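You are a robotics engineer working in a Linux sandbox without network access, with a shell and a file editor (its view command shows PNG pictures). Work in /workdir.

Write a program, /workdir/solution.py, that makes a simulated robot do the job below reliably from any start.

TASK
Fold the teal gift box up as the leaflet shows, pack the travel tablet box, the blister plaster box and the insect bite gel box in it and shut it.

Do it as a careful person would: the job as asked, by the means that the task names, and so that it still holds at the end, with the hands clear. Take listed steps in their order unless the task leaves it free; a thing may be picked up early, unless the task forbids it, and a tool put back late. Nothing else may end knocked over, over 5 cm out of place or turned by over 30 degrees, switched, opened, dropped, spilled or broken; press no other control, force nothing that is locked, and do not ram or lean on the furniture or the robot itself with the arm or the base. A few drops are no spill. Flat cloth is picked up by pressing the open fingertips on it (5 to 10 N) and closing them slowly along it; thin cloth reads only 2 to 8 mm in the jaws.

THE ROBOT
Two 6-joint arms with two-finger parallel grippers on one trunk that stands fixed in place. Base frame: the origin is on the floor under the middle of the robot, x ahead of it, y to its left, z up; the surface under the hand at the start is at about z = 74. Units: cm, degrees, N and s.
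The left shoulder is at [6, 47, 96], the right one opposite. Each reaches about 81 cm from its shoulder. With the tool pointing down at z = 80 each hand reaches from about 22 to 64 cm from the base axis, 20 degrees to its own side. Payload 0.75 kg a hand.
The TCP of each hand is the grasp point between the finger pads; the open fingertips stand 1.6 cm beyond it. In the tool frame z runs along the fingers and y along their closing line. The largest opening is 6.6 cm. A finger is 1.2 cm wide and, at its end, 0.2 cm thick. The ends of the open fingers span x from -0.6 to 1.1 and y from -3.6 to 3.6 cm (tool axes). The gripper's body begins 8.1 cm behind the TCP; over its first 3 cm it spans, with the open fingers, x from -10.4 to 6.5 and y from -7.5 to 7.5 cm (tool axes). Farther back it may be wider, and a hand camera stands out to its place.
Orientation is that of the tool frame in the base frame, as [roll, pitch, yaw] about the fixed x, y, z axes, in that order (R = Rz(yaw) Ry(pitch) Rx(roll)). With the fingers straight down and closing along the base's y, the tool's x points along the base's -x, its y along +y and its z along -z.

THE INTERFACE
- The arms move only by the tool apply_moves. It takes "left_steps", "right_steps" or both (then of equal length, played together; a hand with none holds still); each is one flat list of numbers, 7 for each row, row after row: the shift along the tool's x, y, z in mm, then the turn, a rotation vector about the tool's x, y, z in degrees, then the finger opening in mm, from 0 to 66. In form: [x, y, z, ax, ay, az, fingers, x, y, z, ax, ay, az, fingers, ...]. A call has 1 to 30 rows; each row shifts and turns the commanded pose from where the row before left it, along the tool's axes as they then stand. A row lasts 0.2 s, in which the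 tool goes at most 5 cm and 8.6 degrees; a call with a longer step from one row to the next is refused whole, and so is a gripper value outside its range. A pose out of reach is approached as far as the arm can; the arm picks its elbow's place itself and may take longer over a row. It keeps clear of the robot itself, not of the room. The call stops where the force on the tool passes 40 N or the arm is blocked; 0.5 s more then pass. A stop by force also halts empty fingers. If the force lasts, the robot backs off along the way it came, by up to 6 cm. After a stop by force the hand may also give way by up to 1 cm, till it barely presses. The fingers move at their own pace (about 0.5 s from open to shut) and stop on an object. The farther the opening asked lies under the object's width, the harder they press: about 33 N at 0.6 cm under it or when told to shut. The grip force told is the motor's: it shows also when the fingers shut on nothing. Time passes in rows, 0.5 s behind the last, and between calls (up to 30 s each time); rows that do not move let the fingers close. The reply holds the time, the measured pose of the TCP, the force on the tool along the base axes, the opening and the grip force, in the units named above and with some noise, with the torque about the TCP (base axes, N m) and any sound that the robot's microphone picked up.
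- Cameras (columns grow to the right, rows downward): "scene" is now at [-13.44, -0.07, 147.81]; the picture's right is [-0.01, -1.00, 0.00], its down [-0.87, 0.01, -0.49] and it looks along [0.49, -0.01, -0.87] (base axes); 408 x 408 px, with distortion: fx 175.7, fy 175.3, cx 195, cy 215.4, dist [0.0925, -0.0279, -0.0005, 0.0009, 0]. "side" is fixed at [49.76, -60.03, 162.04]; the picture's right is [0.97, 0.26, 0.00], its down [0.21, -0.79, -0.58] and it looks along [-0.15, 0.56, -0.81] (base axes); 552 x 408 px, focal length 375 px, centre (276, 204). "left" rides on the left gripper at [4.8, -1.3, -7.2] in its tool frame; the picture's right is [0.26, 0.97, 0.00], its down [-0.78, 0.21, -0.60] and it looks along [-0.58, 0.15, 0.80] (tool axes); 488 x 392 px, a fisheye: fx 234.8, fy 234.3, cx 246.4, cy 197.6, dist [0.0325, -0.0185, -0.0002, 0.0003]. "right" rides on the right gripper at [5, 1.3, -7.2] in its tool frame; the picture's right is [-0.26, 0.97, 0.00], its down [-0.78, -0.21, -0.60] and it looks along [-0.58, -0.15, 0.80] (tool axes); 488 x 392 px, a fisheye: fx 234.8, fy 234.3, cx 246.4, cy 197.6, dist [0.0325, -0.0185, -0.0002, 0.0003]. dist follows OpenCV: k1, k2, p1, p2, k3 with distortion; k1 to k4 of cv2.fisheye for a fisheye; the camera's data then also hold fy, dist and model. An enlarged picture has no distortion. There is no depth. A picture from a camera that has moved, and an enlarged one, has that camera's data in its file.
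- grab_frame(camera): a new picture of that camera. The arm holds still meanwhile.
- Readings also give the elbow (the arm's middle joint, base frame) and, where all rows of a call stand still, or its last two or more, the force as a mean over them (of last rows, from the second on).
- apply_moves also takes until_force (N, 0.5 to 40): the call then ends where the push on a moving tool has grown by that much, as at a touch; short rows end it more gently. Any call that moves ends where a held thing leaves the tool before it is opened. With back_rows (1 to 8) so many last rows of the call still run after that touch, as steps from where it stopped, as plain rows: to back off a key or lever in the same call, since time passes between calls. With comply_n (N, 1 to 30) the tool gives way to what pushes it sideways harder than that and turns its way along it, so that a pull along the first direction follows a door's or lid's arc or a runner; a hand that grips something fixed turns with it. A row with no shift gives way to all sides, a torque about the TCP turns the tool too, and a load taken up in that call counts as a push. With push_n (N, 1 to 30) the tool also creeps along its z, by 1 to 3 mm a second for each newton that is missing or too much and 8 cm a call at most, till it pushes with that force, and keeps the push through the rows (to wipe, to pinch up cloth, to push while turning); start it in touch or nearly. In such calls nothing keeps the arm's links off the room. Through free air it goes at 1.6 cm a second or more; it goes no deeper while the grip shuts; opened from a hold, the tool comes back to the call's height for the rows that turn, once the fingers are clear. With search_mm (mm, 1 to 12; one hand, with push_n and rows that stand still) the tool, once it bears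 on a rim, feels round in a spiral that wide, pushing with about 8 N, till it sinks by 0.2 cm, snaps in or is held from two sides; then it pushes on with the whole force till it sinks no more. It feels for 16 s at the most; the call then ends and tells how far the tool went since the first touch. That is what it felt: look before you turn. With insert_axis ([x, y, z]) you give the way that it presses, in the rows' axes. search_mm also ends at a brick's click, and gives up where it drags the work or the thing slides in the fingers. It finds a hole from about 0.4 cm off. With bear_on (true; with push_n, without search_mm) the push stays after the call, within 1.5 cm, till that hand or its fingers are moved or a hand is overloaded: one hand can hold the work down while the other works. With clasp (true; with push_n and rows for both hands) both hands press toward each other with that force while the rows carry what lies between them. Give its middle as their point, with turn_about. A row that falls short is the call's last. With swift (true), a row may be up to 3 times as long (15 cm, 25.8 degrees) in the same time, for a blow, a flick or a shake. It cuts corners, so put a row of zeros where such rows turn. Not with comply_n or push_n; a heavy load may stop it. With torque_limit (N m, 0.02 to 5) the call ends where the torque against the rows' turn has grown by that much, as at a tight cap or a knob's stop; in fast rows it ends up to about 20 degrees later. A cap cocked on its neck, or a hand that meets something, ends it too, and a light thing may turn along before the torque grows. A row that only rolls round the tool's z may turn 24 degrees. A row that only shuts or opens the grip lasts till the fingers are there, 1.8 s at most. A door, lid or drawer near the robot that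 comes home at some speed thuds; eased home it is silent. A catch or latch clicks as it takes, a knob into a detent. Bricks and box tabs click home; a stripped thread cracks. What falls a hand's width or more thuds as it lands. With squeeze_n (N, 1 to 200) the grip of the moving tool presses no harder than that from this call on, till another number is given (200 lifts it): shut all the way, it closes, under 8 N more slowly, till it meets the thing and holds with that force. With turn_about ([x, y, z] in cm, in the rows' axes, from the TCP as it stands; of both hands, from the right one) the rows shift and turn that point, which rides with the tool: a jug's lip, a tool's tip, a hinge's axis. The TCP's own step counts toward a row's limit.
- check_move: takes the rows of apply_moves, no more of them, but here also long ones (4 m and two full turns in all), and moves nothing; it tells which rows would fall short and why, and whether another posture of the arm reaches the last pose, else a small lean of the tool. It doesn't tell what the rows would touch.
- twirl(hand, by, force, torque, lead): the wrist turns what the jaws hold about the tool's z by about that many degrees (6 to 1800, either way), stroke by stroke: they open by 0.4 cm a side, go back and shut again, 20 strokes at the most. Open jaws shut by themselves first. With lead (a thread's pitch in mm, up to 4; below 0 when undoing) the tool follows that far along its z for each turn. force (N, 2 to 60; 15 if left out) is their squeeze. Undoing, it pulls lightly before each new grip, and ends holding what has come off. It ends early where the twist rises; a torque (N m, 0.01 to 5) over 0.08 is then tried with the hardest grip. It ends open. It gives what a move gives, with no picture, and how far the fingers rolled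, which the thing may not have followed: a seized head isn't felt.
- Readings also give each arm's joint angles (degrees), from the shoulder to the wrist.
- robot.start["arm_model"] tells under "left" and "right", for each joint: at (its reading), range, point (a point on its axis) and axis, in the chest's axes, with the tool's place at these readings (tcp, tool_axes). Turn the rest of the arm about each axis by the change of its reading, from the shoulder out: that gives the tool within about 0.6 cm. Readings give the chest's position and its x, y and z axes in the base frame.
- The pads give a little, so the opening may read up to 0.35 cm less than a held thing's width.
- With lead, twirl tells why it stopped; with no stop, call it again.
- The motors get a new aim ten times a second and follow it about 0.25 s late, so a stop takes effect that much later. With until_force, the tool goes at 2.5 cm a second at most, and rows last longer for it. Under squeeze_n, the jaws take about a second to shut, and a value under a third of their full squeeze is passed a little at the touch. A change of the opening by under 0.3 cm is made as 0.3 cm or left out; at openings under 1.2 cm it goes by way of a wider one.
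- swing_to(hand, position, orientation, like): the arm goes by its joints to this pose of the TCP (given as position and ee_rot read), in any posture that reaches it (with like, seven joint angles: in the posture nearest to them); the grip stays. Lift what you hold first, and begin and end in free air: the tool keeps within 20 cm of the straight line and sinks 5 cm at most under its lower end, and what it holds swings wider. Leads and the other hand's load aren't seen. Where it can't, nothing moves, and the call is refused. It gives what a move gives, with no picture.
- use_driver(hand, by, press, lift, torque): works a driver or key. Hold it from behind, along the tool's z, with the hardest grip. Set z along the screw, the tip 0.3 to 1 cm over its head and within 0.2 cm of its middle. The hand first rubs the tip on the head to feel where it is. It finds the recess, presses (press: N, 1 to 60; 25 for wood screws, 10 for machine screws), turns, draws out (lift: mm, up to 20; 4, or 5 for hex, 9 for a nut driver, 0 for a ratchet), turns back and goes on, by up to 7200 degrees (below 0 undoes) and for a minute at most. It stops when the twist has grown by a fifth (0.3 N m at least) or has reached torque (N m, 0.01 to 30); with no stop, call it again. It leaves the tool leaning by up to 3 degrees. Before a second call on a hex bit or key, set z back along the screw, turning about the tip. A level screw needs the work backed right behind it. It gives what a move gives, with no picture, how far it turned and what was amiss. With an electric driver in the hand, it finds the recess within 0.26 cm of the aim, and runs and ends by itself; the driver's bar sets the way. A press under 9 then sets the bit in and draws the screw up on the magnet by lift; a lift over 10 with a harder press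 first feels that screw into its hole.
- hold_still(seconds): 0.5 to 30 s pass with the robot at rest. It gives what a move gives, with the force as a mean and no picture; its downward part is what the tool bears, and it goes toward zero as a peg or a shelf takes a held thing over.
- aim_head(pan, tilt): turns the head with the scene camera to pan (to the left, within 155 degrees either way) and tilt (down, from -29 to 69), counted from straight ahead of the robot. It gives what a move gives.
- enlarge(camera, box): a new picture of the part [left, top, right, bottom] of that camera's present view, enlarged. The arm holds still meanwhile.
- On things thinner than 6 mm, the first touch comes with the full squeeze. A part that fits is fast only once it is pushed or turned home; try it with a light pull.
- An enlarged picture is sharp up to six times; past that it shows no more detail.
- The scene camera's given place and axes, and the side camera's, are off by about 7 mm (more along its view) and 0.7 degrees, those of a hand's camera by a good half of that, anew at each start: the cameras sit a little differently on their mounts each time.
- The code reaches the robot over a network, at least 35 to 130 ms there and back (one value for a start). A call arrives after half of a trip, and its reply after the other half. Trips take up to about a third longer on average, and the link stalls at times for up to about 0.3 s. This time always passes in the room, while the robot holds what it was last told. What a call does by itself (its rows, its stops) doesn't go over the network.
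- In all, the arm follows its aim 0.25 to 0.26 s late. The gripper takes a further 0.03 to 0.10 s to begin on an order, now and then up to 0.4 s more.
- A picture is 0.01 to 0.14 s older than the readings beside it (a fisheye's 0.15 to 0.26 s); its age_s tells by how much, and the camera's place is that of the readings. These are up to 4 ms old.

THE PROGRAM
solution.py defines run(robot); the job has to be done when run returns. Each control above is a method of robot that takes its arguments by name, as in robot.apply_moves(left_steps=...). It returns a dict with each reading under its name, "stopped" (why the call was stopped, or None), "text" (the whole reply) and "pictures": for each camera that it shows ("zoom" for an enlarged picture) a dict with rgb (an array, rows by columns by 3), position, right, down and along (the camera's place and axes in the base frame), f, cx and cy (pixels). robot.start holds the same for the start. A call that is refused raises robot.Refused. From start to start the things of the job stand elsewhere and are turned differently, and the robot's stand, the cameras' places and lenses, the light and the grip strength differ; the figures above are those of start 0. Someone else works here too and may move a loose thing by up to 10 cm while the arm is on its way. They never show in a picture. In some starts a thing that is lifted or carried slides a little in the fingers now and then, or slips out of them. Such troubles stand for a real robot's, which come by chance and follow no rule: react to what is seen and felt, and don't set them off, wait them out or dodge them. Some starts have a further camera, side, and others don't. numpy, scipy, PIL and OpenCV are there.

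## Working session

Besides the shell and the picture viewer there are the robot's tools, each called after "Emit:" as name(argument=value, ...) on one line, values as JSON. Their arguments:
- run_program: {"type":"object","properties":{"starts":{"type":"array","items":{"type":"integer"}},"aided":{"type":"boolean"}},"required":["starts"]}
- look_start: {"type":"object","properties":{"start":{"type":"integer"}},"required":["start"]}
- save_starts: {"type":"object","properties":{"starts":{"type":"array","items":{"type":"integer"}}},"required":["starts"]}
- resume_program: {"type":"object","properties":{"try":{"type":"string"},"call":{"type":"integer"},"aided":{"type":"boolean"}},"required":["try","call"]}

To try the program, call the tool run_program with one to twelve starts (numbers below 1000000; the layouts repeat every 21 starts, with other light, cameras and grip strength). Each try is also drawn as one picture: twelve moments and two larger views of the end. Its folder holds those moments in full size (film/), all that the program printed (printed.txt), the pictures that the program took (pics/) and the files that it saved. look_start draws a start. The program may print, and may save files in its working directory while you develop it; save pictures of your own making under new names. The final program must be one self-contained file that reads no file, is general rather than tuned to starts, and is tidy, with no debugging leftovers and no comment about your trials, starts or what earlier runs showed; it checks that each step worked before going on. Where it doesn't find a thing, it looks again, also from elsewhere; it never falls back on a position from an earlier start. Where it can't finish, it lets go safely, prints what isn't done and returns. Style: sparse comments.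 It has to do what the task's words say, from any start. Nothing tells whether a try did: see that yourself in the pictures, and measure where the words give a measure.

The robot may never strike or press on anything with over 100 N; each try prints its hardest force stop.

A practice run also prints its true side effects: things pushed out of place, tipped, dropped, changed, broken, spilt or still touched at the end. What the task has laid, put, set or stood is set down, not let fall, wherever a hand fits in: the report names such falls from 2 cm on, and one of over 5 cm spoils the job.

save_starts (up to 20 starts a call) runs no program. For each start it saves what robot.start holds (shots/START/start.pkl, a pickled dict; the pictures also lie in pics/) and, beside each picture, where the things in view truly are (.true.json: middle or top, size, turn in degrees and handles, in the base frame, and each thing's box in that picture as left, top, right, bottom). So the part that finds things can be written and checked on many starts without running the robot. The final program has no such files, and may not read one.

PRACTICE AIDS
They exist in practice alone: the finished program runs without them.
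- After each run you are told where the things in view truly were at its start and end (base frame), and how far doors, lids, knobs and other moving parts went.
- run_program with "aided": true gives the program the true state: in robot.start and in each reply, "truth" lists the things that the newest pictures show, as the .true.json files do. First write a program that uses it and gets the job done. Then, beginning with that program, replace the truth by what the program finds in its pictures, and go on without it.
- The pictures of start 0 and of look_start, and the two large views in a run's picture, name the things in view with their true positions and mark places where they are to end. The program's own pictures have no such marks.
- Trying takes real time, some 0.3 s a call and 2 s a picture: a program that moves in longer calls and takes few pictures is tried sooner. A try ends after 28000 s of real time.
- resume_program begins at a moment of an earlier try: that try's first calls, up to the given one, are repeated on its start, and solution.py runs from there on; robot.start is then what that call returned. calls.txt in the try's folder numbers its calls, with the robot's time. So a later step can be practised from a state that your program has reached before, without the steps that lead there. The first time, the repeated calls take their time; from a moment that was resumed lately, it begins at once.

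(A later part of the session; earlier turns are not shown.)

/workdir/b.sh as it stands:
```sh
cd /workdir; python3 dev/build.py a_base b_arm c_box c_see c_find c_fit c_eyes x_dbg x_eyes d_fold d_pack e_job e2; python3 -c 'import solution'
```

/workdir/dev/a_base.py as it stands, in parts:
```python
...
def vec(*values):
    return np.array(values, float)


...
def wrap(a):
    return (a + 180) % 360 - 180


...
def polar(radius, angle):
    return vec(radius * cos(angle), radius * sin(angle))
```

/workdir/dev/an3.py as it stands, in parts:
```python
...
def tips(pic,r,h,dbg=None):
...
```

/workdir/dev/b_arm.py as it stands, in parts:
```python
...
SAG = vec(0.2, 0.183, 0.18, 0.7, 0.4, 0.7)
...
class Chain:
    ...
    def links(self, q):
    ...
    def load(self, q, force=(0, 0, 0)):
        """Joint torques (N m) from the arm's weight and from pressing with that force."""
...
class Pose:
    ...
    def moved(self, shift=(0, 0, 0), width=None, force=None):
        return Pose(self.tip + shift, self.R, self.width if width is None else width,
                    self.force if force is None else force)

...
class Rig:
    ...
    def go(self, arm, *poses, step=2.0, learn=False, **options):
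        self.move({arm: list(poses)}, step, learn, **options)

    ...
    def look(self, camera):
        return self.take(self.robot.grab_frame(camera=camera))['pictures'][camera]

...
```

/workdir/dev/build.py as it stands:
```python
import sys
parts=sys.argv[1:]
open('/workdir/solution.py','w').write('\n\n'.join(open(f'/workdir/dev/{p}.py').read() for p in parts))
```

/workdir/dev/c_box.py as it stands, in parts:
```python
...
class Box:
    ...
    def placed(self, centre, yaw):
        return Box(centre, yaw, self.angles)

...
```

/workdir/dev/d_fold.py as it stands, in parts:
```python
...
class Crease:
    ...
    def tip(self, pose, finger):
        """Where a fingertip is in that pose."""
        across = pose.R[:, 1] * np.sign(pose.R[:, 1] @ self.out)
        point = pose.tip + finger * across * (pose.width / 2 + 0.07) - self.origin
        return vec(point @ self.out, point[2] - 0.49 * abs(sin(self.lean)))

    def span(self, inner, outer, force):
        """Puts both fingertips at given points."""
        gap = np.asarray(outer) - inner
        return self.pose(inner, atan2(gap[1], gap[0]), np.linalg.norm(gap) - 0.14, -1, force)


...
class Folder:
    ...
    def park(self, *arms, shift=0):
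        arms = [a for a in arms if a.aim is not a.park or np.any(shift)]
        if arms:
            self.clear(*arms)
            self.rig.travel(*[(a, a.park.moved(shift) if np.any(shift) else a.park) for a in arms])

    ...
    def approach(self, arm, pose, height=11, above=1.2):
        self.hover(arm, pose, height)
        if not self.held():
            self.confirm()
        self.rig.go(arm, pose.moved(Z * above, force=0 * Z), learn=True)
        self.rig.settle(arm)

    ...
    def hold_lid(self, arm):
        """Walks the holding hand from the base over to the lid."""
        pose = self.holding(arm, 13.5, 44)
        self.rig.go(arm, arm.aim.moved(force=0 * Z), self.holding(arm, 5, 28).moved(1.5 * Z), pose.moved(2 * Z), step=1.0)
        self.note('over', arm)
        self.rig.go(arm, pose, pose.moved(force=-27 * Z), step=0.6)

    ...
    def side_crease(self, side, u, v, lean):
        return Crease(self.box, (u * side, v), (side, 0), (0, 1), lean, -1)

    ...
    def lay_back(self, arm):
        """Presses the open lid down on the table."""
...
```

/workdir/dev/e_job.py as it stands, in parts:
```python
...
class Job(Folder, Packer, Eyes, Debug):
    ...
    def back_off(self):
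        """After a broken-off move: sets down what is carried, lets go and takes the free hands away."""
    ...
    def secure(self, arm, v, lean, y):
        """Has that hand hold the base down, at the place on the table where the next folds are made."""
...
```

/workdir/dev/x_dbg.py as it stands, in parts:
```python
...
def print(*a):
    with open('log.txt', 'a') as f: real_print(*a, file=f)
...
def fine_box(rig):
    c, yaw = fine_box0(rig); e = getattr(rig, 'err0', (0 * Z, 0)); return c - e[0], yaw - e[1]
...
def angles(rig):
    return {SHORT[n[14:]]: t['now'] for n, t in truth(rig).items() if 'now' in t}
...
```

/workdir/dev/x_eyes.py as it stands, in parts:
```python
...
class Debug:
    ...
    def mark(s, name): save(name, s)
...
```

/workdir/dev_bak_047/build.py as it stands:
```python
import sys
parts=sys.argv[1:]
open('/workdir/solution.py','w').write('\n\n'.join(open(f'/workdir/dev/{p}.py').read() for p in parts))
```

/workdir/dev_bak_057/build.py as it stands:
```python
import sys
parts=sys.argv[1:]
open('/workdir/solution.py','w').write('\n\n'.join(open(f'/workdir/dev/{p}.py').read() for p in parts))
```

```bash
cd /workdir/dev; cat > e2.py <<'E'
def trial(job, crease, length, key, diff, pinch, ff, sq, out=0.0):
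    rig, arm = job.rig, job.back
    down = crease.pose((length + 0.5, 0), -4, min(6.55, length + 2.4), 1)
    job.approach(arm, down, height=3)
    rig.go(arm, down, down.moved(force=-6 * Z), step=0.4)
    z0 = crease.tip(arm.pose(), 1)[1]
    def spanning(inner, outer, pinch, d):
        pose = crease.span((inner, z0 + 0.2), outer + vec(0, z0 + 0.2 - d), ff if pinch else (-4, -14))
        return pose.moved(width=pose.width - pinch)
    inner, outer = (crease.tip(arm.pose(), finger)[0] for finger in (-1, 1))
    for gap in (0.4, 0.4, 0.4, 0.4):
        rig.go(arm, *[spanning(inner, (outer - gap, 0), 0, diff)] * 2, step=0.6, squeeze_n=sq)
        before, (inner, outer) = outer, (crease.tip(arm.pose(), finger)[0] for finger in (-1, 1))
        if arm.grip > 4 or before - outer < 0.12: break
    o = f'd={diff} p={pinch} ff={ff} sq={sq} l={crease.lean} z0={z0:.2f} {tips(job, arm, crease)} | '
    P = [spanning(inner, polar(length, a) + [outer - length, 0], pinch, diff if a < 1 else 0.28) for a in (0, 0, 0, 3, 7, 10)]
    rig.go(arm, *P, step=1.0, squeeze_n=sq)
    o += f'{angles(rig).get(key)} {tips(job, arm, crease)} F={arm.force.round()}'
    rig.go(arm, *[P[-1]] * 5, step=0.5, squeeze_n=sq)
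    o += f' -> {angles(rig).get(key)}'
    loose = arm.aim = arm.pose().moved(width=arm.width + 0.6, force=-8 * Z)
    rig.go(arm, loose, loose.moved(0.3 * Z, force=0 * Z), loose.moved(Z + 0.5 * crease.out, force=0 * Z), step=0.9, squeeze_n=200)
    c, yaw = fine_box(rig); print(o, 'turn %.1f' % wrap(yaw - job.box.yaw)); job.box = job.box.placed(c, yaw)
def run(robot):
    job = load('062_start0/fold_back', robot)
    job.secure(job.front, 1, 28, 3); job.lay_back(job.back); job.hold_lid(job.front); job.park(job.back); job.look()
    print('== t')
    for v in ((0.2, 0.6, (-8, -16), 15), (0.42, 0.6, (-8, -16), 15), (0.42, 0.3, (-8, -16), 15), (0.42, 0.9, (-8, -16), 15), (0.42, 0.6, (-4, -25), 15), (0.42, 1.5, (-8, -25), 12)):
        for side, lean in ((-1, 24), (-1, 8), (1, 12), (1, 0)):
            try: trial(job, job.side_crease(side, 8.2, 21.5, lean), 4.1, 'lw' if side < 0 else 'rw', *v)
            except Failed as e: print('STOP', e); job.back_off()
E
cd ..; sh b.sh
```

```text
(no output)
```

Emit:
resume_program(try="062_start0", call=374, aided=true)

```text
start 0: the program ran to its end; ended at 1173 s after 248 calls; force stops 0; side effects: travel box lid is still touched; picture: runs/063_start0/film.png
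truly, at the start (base frame, cm): teal gift box middle [38.7, 1.0, 74.1], turned 152.0 degrees; travel tablet box middle [56.6, 23.7, 74.9], turned -24.0 degrees; teal gift box inside top [38.7, 0.9, 74.3], turned 152.0 degrees; blister plaster box middle [52.3, 39.0, 74.8], turned 78.0 degrees; insect bite gel box middle [39.5, -39.9, 75.0], turned -15.0 degrees; teal gift box back wall middle [34.1, -7.9, 74.1], turned to -0.0 degrees (shut 90.0, open 0.0); teal gift box lid middle [29.6, -16.3, 74.1], turned to -0.0 degrees (shut 90.0, open 0.0); teal gift box left back ear middle [43.9, -13.0, 74.1], turned to 0.0 degrees (shut 90.0, open 0.0); teal gift box right front ear middle [33.7, 15.2, 74.1], turned to -0.0 degrees (shut 90.0, open 0.0); teal gift box right back ear middle [24.3, -2.7, 74.1], turned to 0.0 degrees (shut 90.0, open 0.0); teal gift box left lid wing middle [38.3, -21.3, 74.1], turned to 0.0 degrees (shut 90.0, open 0.0); teal gift box right lid wing middle [20.6, -11.9, 74.1], turned to 0.0 degrees (shut 90.0, open 0.0); teal gift box left side middle [48.5, -4.1, 74.1], turned to 0.0 degrees (shut 90.0, open 0.0); teal gift box inner wall middle [46.0, 14.8, 74.1], turned to -0.0 degrees (shut 90.0, open 0.0); teal gift box right side middle [28.9, 6.2, 74.1], turned to 0.0 degrees (shut 90.0, open 0.0); teal gift box wall top middle [44.7, 12.4, 74.1], turned to -0.0 degrees (shut 90.0, open 0.0)
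truly, at the end (base frame, cm): teal gift box middle [42.8, 2.3, 74.7], turned 172.0 degrees; travel tablet box middle [60.1, 30.1, 74.9], turned 0.0 degrees; teal gift box inside top [42.8, 2.1, 74.9], turned 172.0 degrees; blister plaster box middle [52.3, 39.0, 74.8], turned 78.0 degrees; insect bite gel box middle [50.2, -44.0, 75.0], turned 0.0 degrees; teal gift box back wall middle [41.4, -7.6, 74.1], turned to 4.4 degrees (shut 90.0, open 0.0); teal gift box right lid wing middle [30.2, -16.1, 74.2], turned to 0.3 degrees (shut 90.0, open 0.0); teal gift box lid middle [40.1, -17.1, 74.1], turned to 0.0 degrees (shut 90.0, open 0.0); teal gift box left back ear middle [47.6, -5.9, 76.5], turned to 90.5 degrees (shut 90.0, open 0.0); teal gift box right back ear middle [35.8, -4.4, 76.6], turned to 88.1 degrees (shut 90.0, open 0.0); teal gift box left lid wing middle [50.0, -18.8, 74.2], turned to 0.4 degrees (shut 90.0, open 0.0); teal gift box lid flap middle [38.9, -26.0, 74.8], turned to 18.7 degrees (shut 90.0, open 0.0); teal gift box left side middle [51.3, 1.0, 77.2], turned to 91.5 degrees (shut 90.0, open 0.0); teal gift box right side middle [34.1, 3.3, 77.2], turned to 88.7 degrees (shut 90.0, open 0.0); teal gift box inner wall middle [43.7, 9.0, 77.8], turned to 99.3 degrees (shut 90.0, open 0.0); teal gift box wall top middle [43.7, 9.2, 80.2], turned to 79.7 degrees (shut 90.0, open 0.0)
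truly, parts that move: teal gift box back wall turns from 90 (shut) to 0 (open) degrees: -0 at the start, -0 to 81.1 on the way, 4.4 at the end; teal gift box lid turns from 90 (shut) to 0 (open) degrees: -0 at the start, -1.9 to -0 on the way, 0 at the end; teal gift box left back ear turns from 90 (shut) to 0 (open) degrees: 0 at the start, -49 to 169.3 on the way, 90.5 at the end; teal gift box right front ear turns from 90 (shut) to 0 (open) degrees: -0 at the start, -27.7 to 172 on the way, 89.6 at the end; teal gift box right back ear turns from 90 (shut) to 0 (open) degrees: 0 at the start, -27.7 to 164.5 on the way, 88.1 at the end; teal gift box left lid wing turns from 90 (shut) to 0 (open) degrees: 0 at the start, 0 to 9.2 on the way, 0.4 at the end; teal gift box right lid wing turns from 90 (shut) to 0 (open) degrees: 0 at the start, 0 to 8.8 on the way, 0.3 at the end; teal gift box left side turns from 90 (shut) to 0 (open) degrees: 0 at the start, 0 to 152.7 on the way, 91.5 at the end
```

```bash
cd /workdir; cat runs/063_start0/log.txt | cut -c1-200 | sed 's/ w=[0-9.]*//g'
```

```text
over     BW=3 FL=19 tilt 3 F=[-15  18   6] e=[-0.28  0.1   0.61]
look30 BW=-0/4 LID=4/-1 
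== t
d=0.2 p=0.6 ff=(-8, -16) sq=15 l=24 z0=0.16 (-1.73,0.40)(4.09,0.21) g=6 | 8.5 (-1.40,0.46)(4.07,0.80) g=9 F=[22.  5.  6.] -> 8.5 turn -0.8
d=0.2 p=0.6 ff=(-8, -16) sq=15 l=8 z0=0.02 (-1.86,0.33)(4.11,0.10) g=7 | 9.2 (-1.48,0.38)(4.10,0.76) g=8 F=[23.  8.  6.] -> 9.2 turn -0.6
d=0.2 p=0.6 ff=(-8, -16) sq=15 l=12 z0=0.19 (-1.56,0.41)(3.87,0.21) g=6 | 8.3 (-1.18,0.43)(3.89,0.79) g=8 F=[-15.  -6.  12.] -> 8.4 turn 0.0
d=0.2 p=0.6 ff=(-8, -16) sq=15 l=0 z0=0.14 (-1.77,0.38)(3.89,0.20) g=10 | 8.7 (-1.56,0.39)(3.86,0.80) g=9 F=[-16. -10.  13.] -> 8.8 turn 0.3
d=0.42 p=0.6 ff=(-8, -16) sq=15 l=24 z0=0.13 (-1.45,0.49)(4.50,0.15) g=3 | 0.5 (-1.26,0.42)(4.02,0.75) g=0 F=[18.  4.  7.] -> 0.5 turn 0.0
d=0.42 p=0.6 ff=(-8, -16) sq=15 l=8 z0=0.04 (-1.39,0.36)(4.42,0.02) g=3 | 1.0 (-1.13,0.31)(3.99,0.67) g=0 F=[21.  8.  7.] -> 1.0 turn 0.0
d=0.42 p=0.6 ff=(-8, -16) sq=15 l=12 z0=0.22 (-1.74,0.57)(4.67,0.19) g=3 | 0.3 (-1.48,0.43)(4.19,0.78) g=0 F=[-14.  -6.  12.] -> 0.3 turn 0.0
d=0.42 p=0.6 ff=(-8, -16) sq=15 l=0 z0=0.13 (-1.89,0.52)(4.44,0.12) g=4 | 0.3 (-1.46,0.39)(4.17,0.73) g=0 F=[-16.  -8.  13.] -> 0.3 turn 0.2
d=0.42 p=0.3 ff=(-8, -16) sq=15 l=24 z0=0.12 (-1.12,0.51)(4.04,0.14) g=3 | 8.3 (-0.88,0.42)(4.00,0.80) g=1 F=[22.  5.  5.] -> 8.3 turn -0.4
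d=0.42 p=0.3 ff=(-8, -16) sq=15 l=8 z0=0.04 (-1.57,0.36)(4.54,0.03) g=1 | 0.4 (-1.45,0.33)(4.27,0.69) g=0 F=[20.  8.  8.] -> 0.4 turn 0.0
d=0.42 p=0.3 ff=(-8, -16) sq=15 l=12 z0=0.21 (-1.63,0.58)(4.69,0.20) g=3 | 0.3 (-1.52,0.40)(4.43,0.80) g=0 F=[-13.  -8.  12.] -> 0.3 turn 0.0
d=0.42 p=0.3 ff=(-8, -16) sq=15 l=0 z0=0.12 (-1.75,0.53)(4.52,0.12) g=4 | 0.3 (-1.57,0.39)(4.30,0.78) g=0 F=[-14.  -7.  11.] -> 0.3 turn 0.3
d=0.42 p=0.9 ff=(-8, -16) sq=15 l=24 z0=0.15 (-1.03,0.50)(4.14,0.13) g=3 | 8.7 (-0.35,0.42)(4.00,0.76) g=3 F=[23.  5.  5.] -> 8.9 turn -0.9
d=0.42 p=0.9 ff=(-8, -16) sq=15 l=8 z0=0.00 (-1.68,0.39)(4.52,0.02) g=1 | 1.0 (-1.25,0.33)(3.96,0.68) g=0 F=[18.  7.  9.] -> 1.0 turn -0.3
d=0.42 p=0.9 ff=(-8, -16) sq=15 l=12 z0=0.21 (-1.74,0.61)(4.46,0.20) g=4 | 0.3 (-1.22,0.43)(4.04,0.76) g=0 F=[-13.  -7.  12.] -> 0.3 turn 0.0
d=0.42 p=0.9 ff=(-8, -16) sq=15 l=0 z0=0.14 (-1.76,0.54)(4.49,0.14) g=3 | 0.3 (-1.10,0.39)(4.16,0.72) g=0 F=[-17.  -7.  12.] -> 0.3 turn 0.3
d=0.42 p=0.6 ff=(-4, -25) sq=15 l=24 z0=0.14 (-1.05,0.50)(4.07,0.13) g=3 | 8.2 (-0.42,0.41)(4.13,0.77) g=1 F=[22.  7.  7.] -> 8.2 turn -0.6
d=0.42 p=0.6 ff=(-4, -25) sq=15 l=8 z0=0.05 (-1.62,0.42)(4.31,0.04) g=4 | 1.1 (-1.23,0.35)(3.98,0.71) g=0 F=[21.  8.  9.] -> 1.1 turn -0.1
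d=0.42 p=0.6 ff=(-4, -25) sq=15 l=12 z0=0.20 (-1.66,0.59)(4.49,0.18) g=3 | 0.3 (-1.17,0.40)(4.37,0.75) g=0 F=[-10.  -4.  14.] -> 0.3 turn 0.0
d=0.42 p=0.6 ff=(-4, -25) sq=15 l=0 z0=0.12 (-1.67,0.55)(4.49,0.12) g=4 | 0.3 (-1.12,0.40)(4.30,0.73) g=0 F=[-12.  -7.  16.] -> 0.3 turn 0.0
d=0.42 p=1.5 ff=(-8, -25) sq=12 l=24 z0=0.11 (-1.71,0.48)(4.54,0.13) g=2 | 9.2 (-1.10,0.40)(4.04,0.71) g=10 F=[22.  7.  7.] -> 9.2 turn -0.4
d=0.42 p=1.5 ff=(-8, -25) sq=12 l=8 z0=0.06 (-1.18,0.42)(4.17,0.06) g=3 | 9.1 (-0.30,0.35)(4.11,0.70) g=10 F=[23.  8.  7.] -> 9.1 turn -0.9
d=0.42 p=1.5 ff=(-8, -25) sq=12 l=12 z0=0.23 (-1.70,0.59)(4.57,0.18) g=4 | 0.3 (-0.66,0.42)(3.93,0.70) g=0 F=[-13.  -6.  16.] -> 0.3 turn -0.0
d=0.42 p=1.5 ff=(-8, -25) sq=12 l=0 z0=0.12 (-1.79,0.54)(4.48,0.12) g=2 | 0.3 (-0.80,0.41)(3.84,0.69) g=0 F=[-14.  -5.  17.] -> 0.3 turn 0.2
```

```bash
cd /workdir/dev; cat > e2.py <<'E'
def taus(job, arm):
    p, _, axes, P = arm.nominal.links(arm.q); J = np.hstack([np.cross(axes, p - P) / 100, axes])
    return -J @ np.r_[job.rig.last[arm.name + '_contact_force'], job.rig.last[arm.name + '_torque']]
def show(job, tag, crease):
    arm = job.back; w = arm.nominal.load(arm.q); t = taus(job, arm)
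    print(tag, 'tau', t[1:5].round(1), 'cmd', ((arm.command - arm.q) / SAG + w)[1:5].round(1), 'ff', (w - arm.nominal.load(arm.q, arm.aim.force))[1:5].round(1),
          'F', arm.force.round(), tips(job, arm, crease), angles(job.rig).get('lw'))
def run(robot):
    job = load('062_start0/fold_back', robot); rig, arm = job.rig, job.back
    job.secure(job.front, 1, 28, 3); job.lay_back(job.back); job.hold_lid(job.front); job.park(job.back); job.look(); job.mark('pinned')
    print('== t', arm.trim)
    c = job.side_crease(-1, 2, 21.5, 24)
    job.approach(arm, c.pose((-1.5, 0.4), 0, 5.8, -1), height=3); print('weight', arm.nominal.load(arm.q))
    for N in (0, 16, 26, 36):
        z = 0.35 if N else 0.9
        rig.go(arm, c.pose((-1.5, z), 1, 5.8, -1, (0, -N)), step=0.5)
        for t in (8, 16, 4):
            rig.go(arm, *[c.pose((-1.5, z), t, 5.8, -1, (0, -N))] * 3, step=0.6); show(job, f'N{N} t{t}', c)
        rig.go(arm, *[c.pose((1.47, z), 0, w, 0, (0, -N)) for w in (5.8, 5.8, 5, 5, 5, 5)], step=0.6); show(job, f'N{N} cl', c)
        rig.go(arm, c.pose((-1.5, 1), 1, 5.8, -1), step=0.5)
E
cd ..; sh b.sh
```

```text
(no output)
```

Emit:
resume_program(try="062_start0", call=374, aided=true)

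```text
start 0: the program ran to its end; ended at 836 s after 35 calls; force stops 0; side effects: travel box lid is still touched; picture: runs/064_start0/film.png
truly, at the start (base frame, cm): teal gift box middle [38.7, 1.0, 74.1], turned 152.0 degrees; travel tablet box middle [56.6, 23.7, 74.9], turned -24.0 degrees; teal gift box inside top [38.7, 0.9, 74.3], turned 152.0 degrees; blister plaster box middle [52.3, 39.0, 74.8], turned 78.0 degrees; insect bite gel box middle [39.5, -39.9, 75.0], turned -15.0 degrees; teal gift box back wall middle [34.1, -7.9, 74.1], turned to -0.0 degrees (shut 90.0, open 0.0); teal gift box lid middle [29.6, -16.3, 74.1], turned to -0.0 degrees (shut 90.0, open 0.0); teal gift box left back ear middle [43.9, -13.0, 74.1], turned to 0.0 degrees (shut 90.0, open 0.0); teal gift box right front ear middle [33.7, 15.2, 74.1], turned to -0.0 degrees (shut 90.0, open 0.0); teal gift box right back ear middle [24.3, -2.7, 74.1], turned to 0.0 degrees (shut 90.0, open 0.0); teal gift box left lid wing middle [38.3, -21.3, 74.1], turned to 0.0 degrees (shut 90.0, open 0.0); teal gift box right lid wing middle [20.6, -11.9, 74.1], turned to 0.0 degrees (shut 90.0, open 0.0); teal gift box left side middle [48.5, -4.1, 74.1], turned to 0.0 degrees (shut 90.0, open 0.0); teal gift box inner wall middle [46.0, 14.8, 74.1], turned to -0.0 degrees (shut 90.0, open 0.0); teal gift box right side middle [28.9, 6.2, 74.1], turned to 0.0 degrees (shut 90.0, open 0.0); teal gift box wall top middle [44.7, 12.4, 74.1], turned to -0.0 degrees (shut 90.0, open 0.0)
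truly, at the end (base frame, cm): teal gift box middle [42.1, 2.5, 74.4], turned 176.0 degrees; travel tablet box middle [60.1, 30.1, 74.9], turned 0.0 degrees; teal gift box inside top [42.0, 2.3, 74.6], turned 176.0 degrees; blister plaster box middle [52.3, 39.0, 74.8], turned 78.0 degrees; insect bite gel box middle [50.2, -44.0, 75.0], turned 0.0 degrees; teal gift box back wall middle [41.4, -7.6, 74.1], turned to 2.2 degrees (shut 90.0, open 0.0); teal gift box lid middle [40.8, -17.1, 74.1], turned to 0.0 degrees (shut 90.0, open 0.0); teal gift box lid flap middle [40.2, -26.1, 74.8], turned to 18.8 degrees (shut 90.0, open 0.0); teal gift box left lid wing middle [50.8, -18.1, 74.2], turned to 0.1 degrees (shut 90.0, open 0.0); teal gift box left back ear middle [47.4, -5.3, 76.5], turned to 90.6 degrees (shut 90.0, open 0.0); teal gift box right back ear middle [35.6, -4.6, 76.6], turned to 88.2 degrees (shut 90.0, open 0.0); teal gift box right lid wing middle [30.7, -16.7, 74.2], turned to 0.1 degrees (shut 90.0, open 0.0); teal gift box left side middle [50.6, 1.8, 76.9], turned to 91.6 degrees (shut 90.0, open 0.0); teal gift box right side middle [33.4, 3.0, 76.9], turned to 88.7 degrees (shut 90.0, open 0.0); teal gift box inner wall middle [42.5, 9.3, 77.3], turned to 99.4 degrees (shut 90.0, open 0.0); teal gift box wall top middle [42.5, 9.6, 79.6], turned to 79.6 degrees (shut 90.0, open 0.0)
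truly, parts that move: teal gift box back wall turns from 90 (shut) to 0 (open) degrees: -0 at the start, -0 to 30.4 on the way, 2.2 at the end; teal gift box lid turns from 90 (shut) to 0 (open) degrees: -0 at the start, -1.8 to -0 on the way, 0 at the end; teal gift box left back ear turns from 90 (shut) to 0 (open) degrees: 0 at the start, 0 to 92.6 on the way, 90.6 at the end; teal gift box right front ear turns from 90 (shut) to 0 (open) degrees: -0 at the start, -0 to -0 on the way, -0 at the end; teal gift box right back ear turns from 90 (shut) to 0 (open) degrees: 0 at the start, 0 to 88.2 on the way, 88.2 at the end; teal gift box left lid wing turns from 90 (shut) to 0 (open) degrees: 0 at the start, 0 to 0.1 on the way, 0.1 at the end; teal gift box right lid wing turns from 90 (shut) to 0 (open) degrees: 0 at the start, 0 to 0.1 on the way, 0.1 at the end; teal gift box left side turns from 90 (shut) to 0 (open) degrees: 0 at the start, 0 to 91.7 on the way, 91.6 at the end
```

```bash
cd /workdir; cat runs/064_start0/log.txt | cut -c1-200 | sed 's/  */ /g'
```

```text
over BW=3 FL=19 tilt 3 F=[-16 19 6] e=[-0.22 0.09 0.59]
look30 BW=-0/5 LID=4/-0 
CHECKPOINT pinned call 382
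== t {1: array([ 0.18, -0.39, 0.3 , -0.08, 0.1 , 0.11]), -1: array([ 0.05, -0.25, 0.52, 0.08, 0.13, 0.04])}
weight [-0. 6.62 2.39 -0.12 0.01 0. ]
N0 t8 tau [-0.8 3.7 -0.2 1.9] cmd [-7.6 5. 0.3 -0.8] ff [0. 0. 0. 0.] F [13. 5. -7.] (-1.54,0.89)(4.34,1.73) w=5.8 g=0 0.1
N0 t16 tau [-1.5 3. -0.1 1.2] cmd [-8.2 6.7 2.5 -1.2] ff [0. 0. 0. 0.] F [11. 6. -8.] (-1.51,0.85)(4.20,2.48) w=5.8 g=0 0.1
N0 t4 tau [-0.4 -4.4 0.3 -2. ] cmd [ 3.6 -0.2 -0.5 0.4] ff [0. 0. 0. 0.] F [-12. -6. 4.] (-1.74,0.87)(4.19,1.26) w=5.8 g=0 0.1
N0 cl tau [ 0.2 -2.8 0.3 -1.8] cmd [3.1 0.4 0. 0.5] ff [0. 0. 0. 0.] F [-8. -4. 5.] (-1.27,0.81)(3.86,0.79) w=4.99 g=0 0.1
N16 t8 tau [ 5.7 6.4 -0.8 1.4] cmd [ 4. 7.4 -0. -0.3] ff [ 7.4 4. -0.6 0.3] F [10. 5. 9.] (-1.62,0.45)(4.24,1.25) w=5.77 g=0 0.1
N16 t16 tau [ 5. 5.1 -0.4 0.7] cmd [4.2 7.4 1.1 0.1] ff [ 7.4 4.2 -0.4 0.4] F [8. 3. 8.] (-1.62,0.46)(4.05,2.08) w=5.75 g=0 0.1
N16 t4 tau [ 4. -0.5 -0.5 -1.4] cmd [ 9.4 3.3 -0.4 0.8] ff [ 7.4 3.9 -0.7 0.2] F [-8. -2. 12.] (-1.63,0.44)(4.25,0.81) w=5.75 g=0 0.1
N16 cl tau [ 4.5 -1.5 -0.3 -1.9] cmd [ 9.2 3.8 -0.5 -0.1] ff [ 7.3 3.8 -0.8 -0. ] F [-12. -5. 15.] (-1.23,0.47)(3.92,0.43) w=5.01 g=2 0.1
N26 t8 tau [ 7.1 8.4 -1. 2.1] cmd [ 6.4 9.6 -0.2 -0.2] ff [12. 6.5 -1. 0.5] F [14. 6. 10.] (-1.58,0.43)(4.33,1.24) w=5.82 g=0 0.1
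N26 t16 tau [ 6.1 6.7 -0.6 1.3] cmd [ 6.6 10.5 2. -0.2] ff [12.1 6.8 -0.7 0.7] F [11. 4. 10.] (-1.61,0.47)(4.13,2.08) w=5.82 g=0 0.1
N26 t4 tau [ 5.4 0.3 -0.5 -1.2] cmd [11.7 4.5 0. 0.9] ff [12. 6.3 -1.1 0.3] F [-7. -4. 16.] (-1.58,0.44)(4.39,0.82) w=5.84 g=0 0.1
N26 cl tau [ 6.3 1.6 -0.6 -1. ] cmd [11.7 3.7 -0.9 0.4] ff [11.9 6.1 -1.3 -0. ] F [-4. -3. 16.] (-1.24,0.46)(3.96,0.43) w=5.06 g=3 0.1
N36 t8 tau [ 8.9 9.1 -1.2 2. ] cmd [ 8.5 10.6 -0.7 -0.3] ff [16.6 9. -1.3 0.7] F [13. 6. 14.] (-1.71,0.45)(4.22,1.24) w=5.84 g=0 0.1
N36 t16 tau [ 6.7 7.4 -0.7 1.3] cmd [ 8.6 10.3 0.6 0. ] ff [16.7 9.4 -0.9 0.9] F [11. 5. 10.] (-1.75,0.45)(3.99,2.05) w=5.82 g=0 0.1
N36 t4 tau [ 6. 0.2 -0.5 -1.5] cmd [12.8 3.2 -1.3 1.1] ff [16.5 8.8 -1.6 0.3] F [-8. -4. 18.] (-1.73,0.45)(4.28,0.84) w=5.89 g=0 0.1
N36 cl tau [ 6. -0.1 -0.4 -1.5] cmd [12.6 3.1 -1.3 0.7] ff [16.5 8.5 -1.8 -0. ] F [-9. -5. 17.] (-1.36,0.44)(3.89,0.41) w=5.11 g=4 0.1
```

```bash
cd /workdir; ls; cat b.sh; wc -l dev/*.py
```

```text
b.sh
dev
dev_bak_047
dev_bak_057
lg.sh
pics
runs
shots
solution.py
start0
v
cd /workdir; python3 dev/build.py a_base b_arm c_box c_see c_find c_fit c_eyes x_dbg x_eyes d_fold d_pack e_job e2; python3 -c 'import solution'
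    63 dev/a_base.py
    38 dev/an1.py
    29 dev/an2.py
    37 dev/an3.py
    18 dev/an4.py
    12 dev/an5.py
    16 dev/an6.py
   270 dev/b_arm.py
     3 dev/build.py
    75 dev/c_box.py
   156 dev/c_eyes.py
    39 dev/c_find.py
   186 dev/c_fit.py
   143 dev/c_see.py
   413 dev/d_fold.py
    25 dev/d_job0.py
    83 dev/d_pack.py
    54 dev/e1.py
    20 dev/e2.py
   269 dev/e_job.py
    11 dev/ed.py
    38 dev/exp1.py
     7 dev/fake.py
    56 dev/fit0.py
    16 dev/h1.py
    12 dev/h2.py
    34 dev/h3.py
     6 dev/h4.py
    10 dev/h5.py
    10 dev/h6.py
    29 dev/h7.py
    67 dev/harness.py
    30 dev/kin.py
     2 dev/lib.py
     6 dev/off.py
     6 dev/p_tmp.py
     9 dev/t1.py
    12 dev/t2.py
     8 dev/t3.py
    29 dev/t4.py
    15 dev/t5.py
    15 dev/t6.py
    18 dev/t7.py
    96 dev/x_dbg.py
    46 dev/x_eyes.py
  2537 total
```

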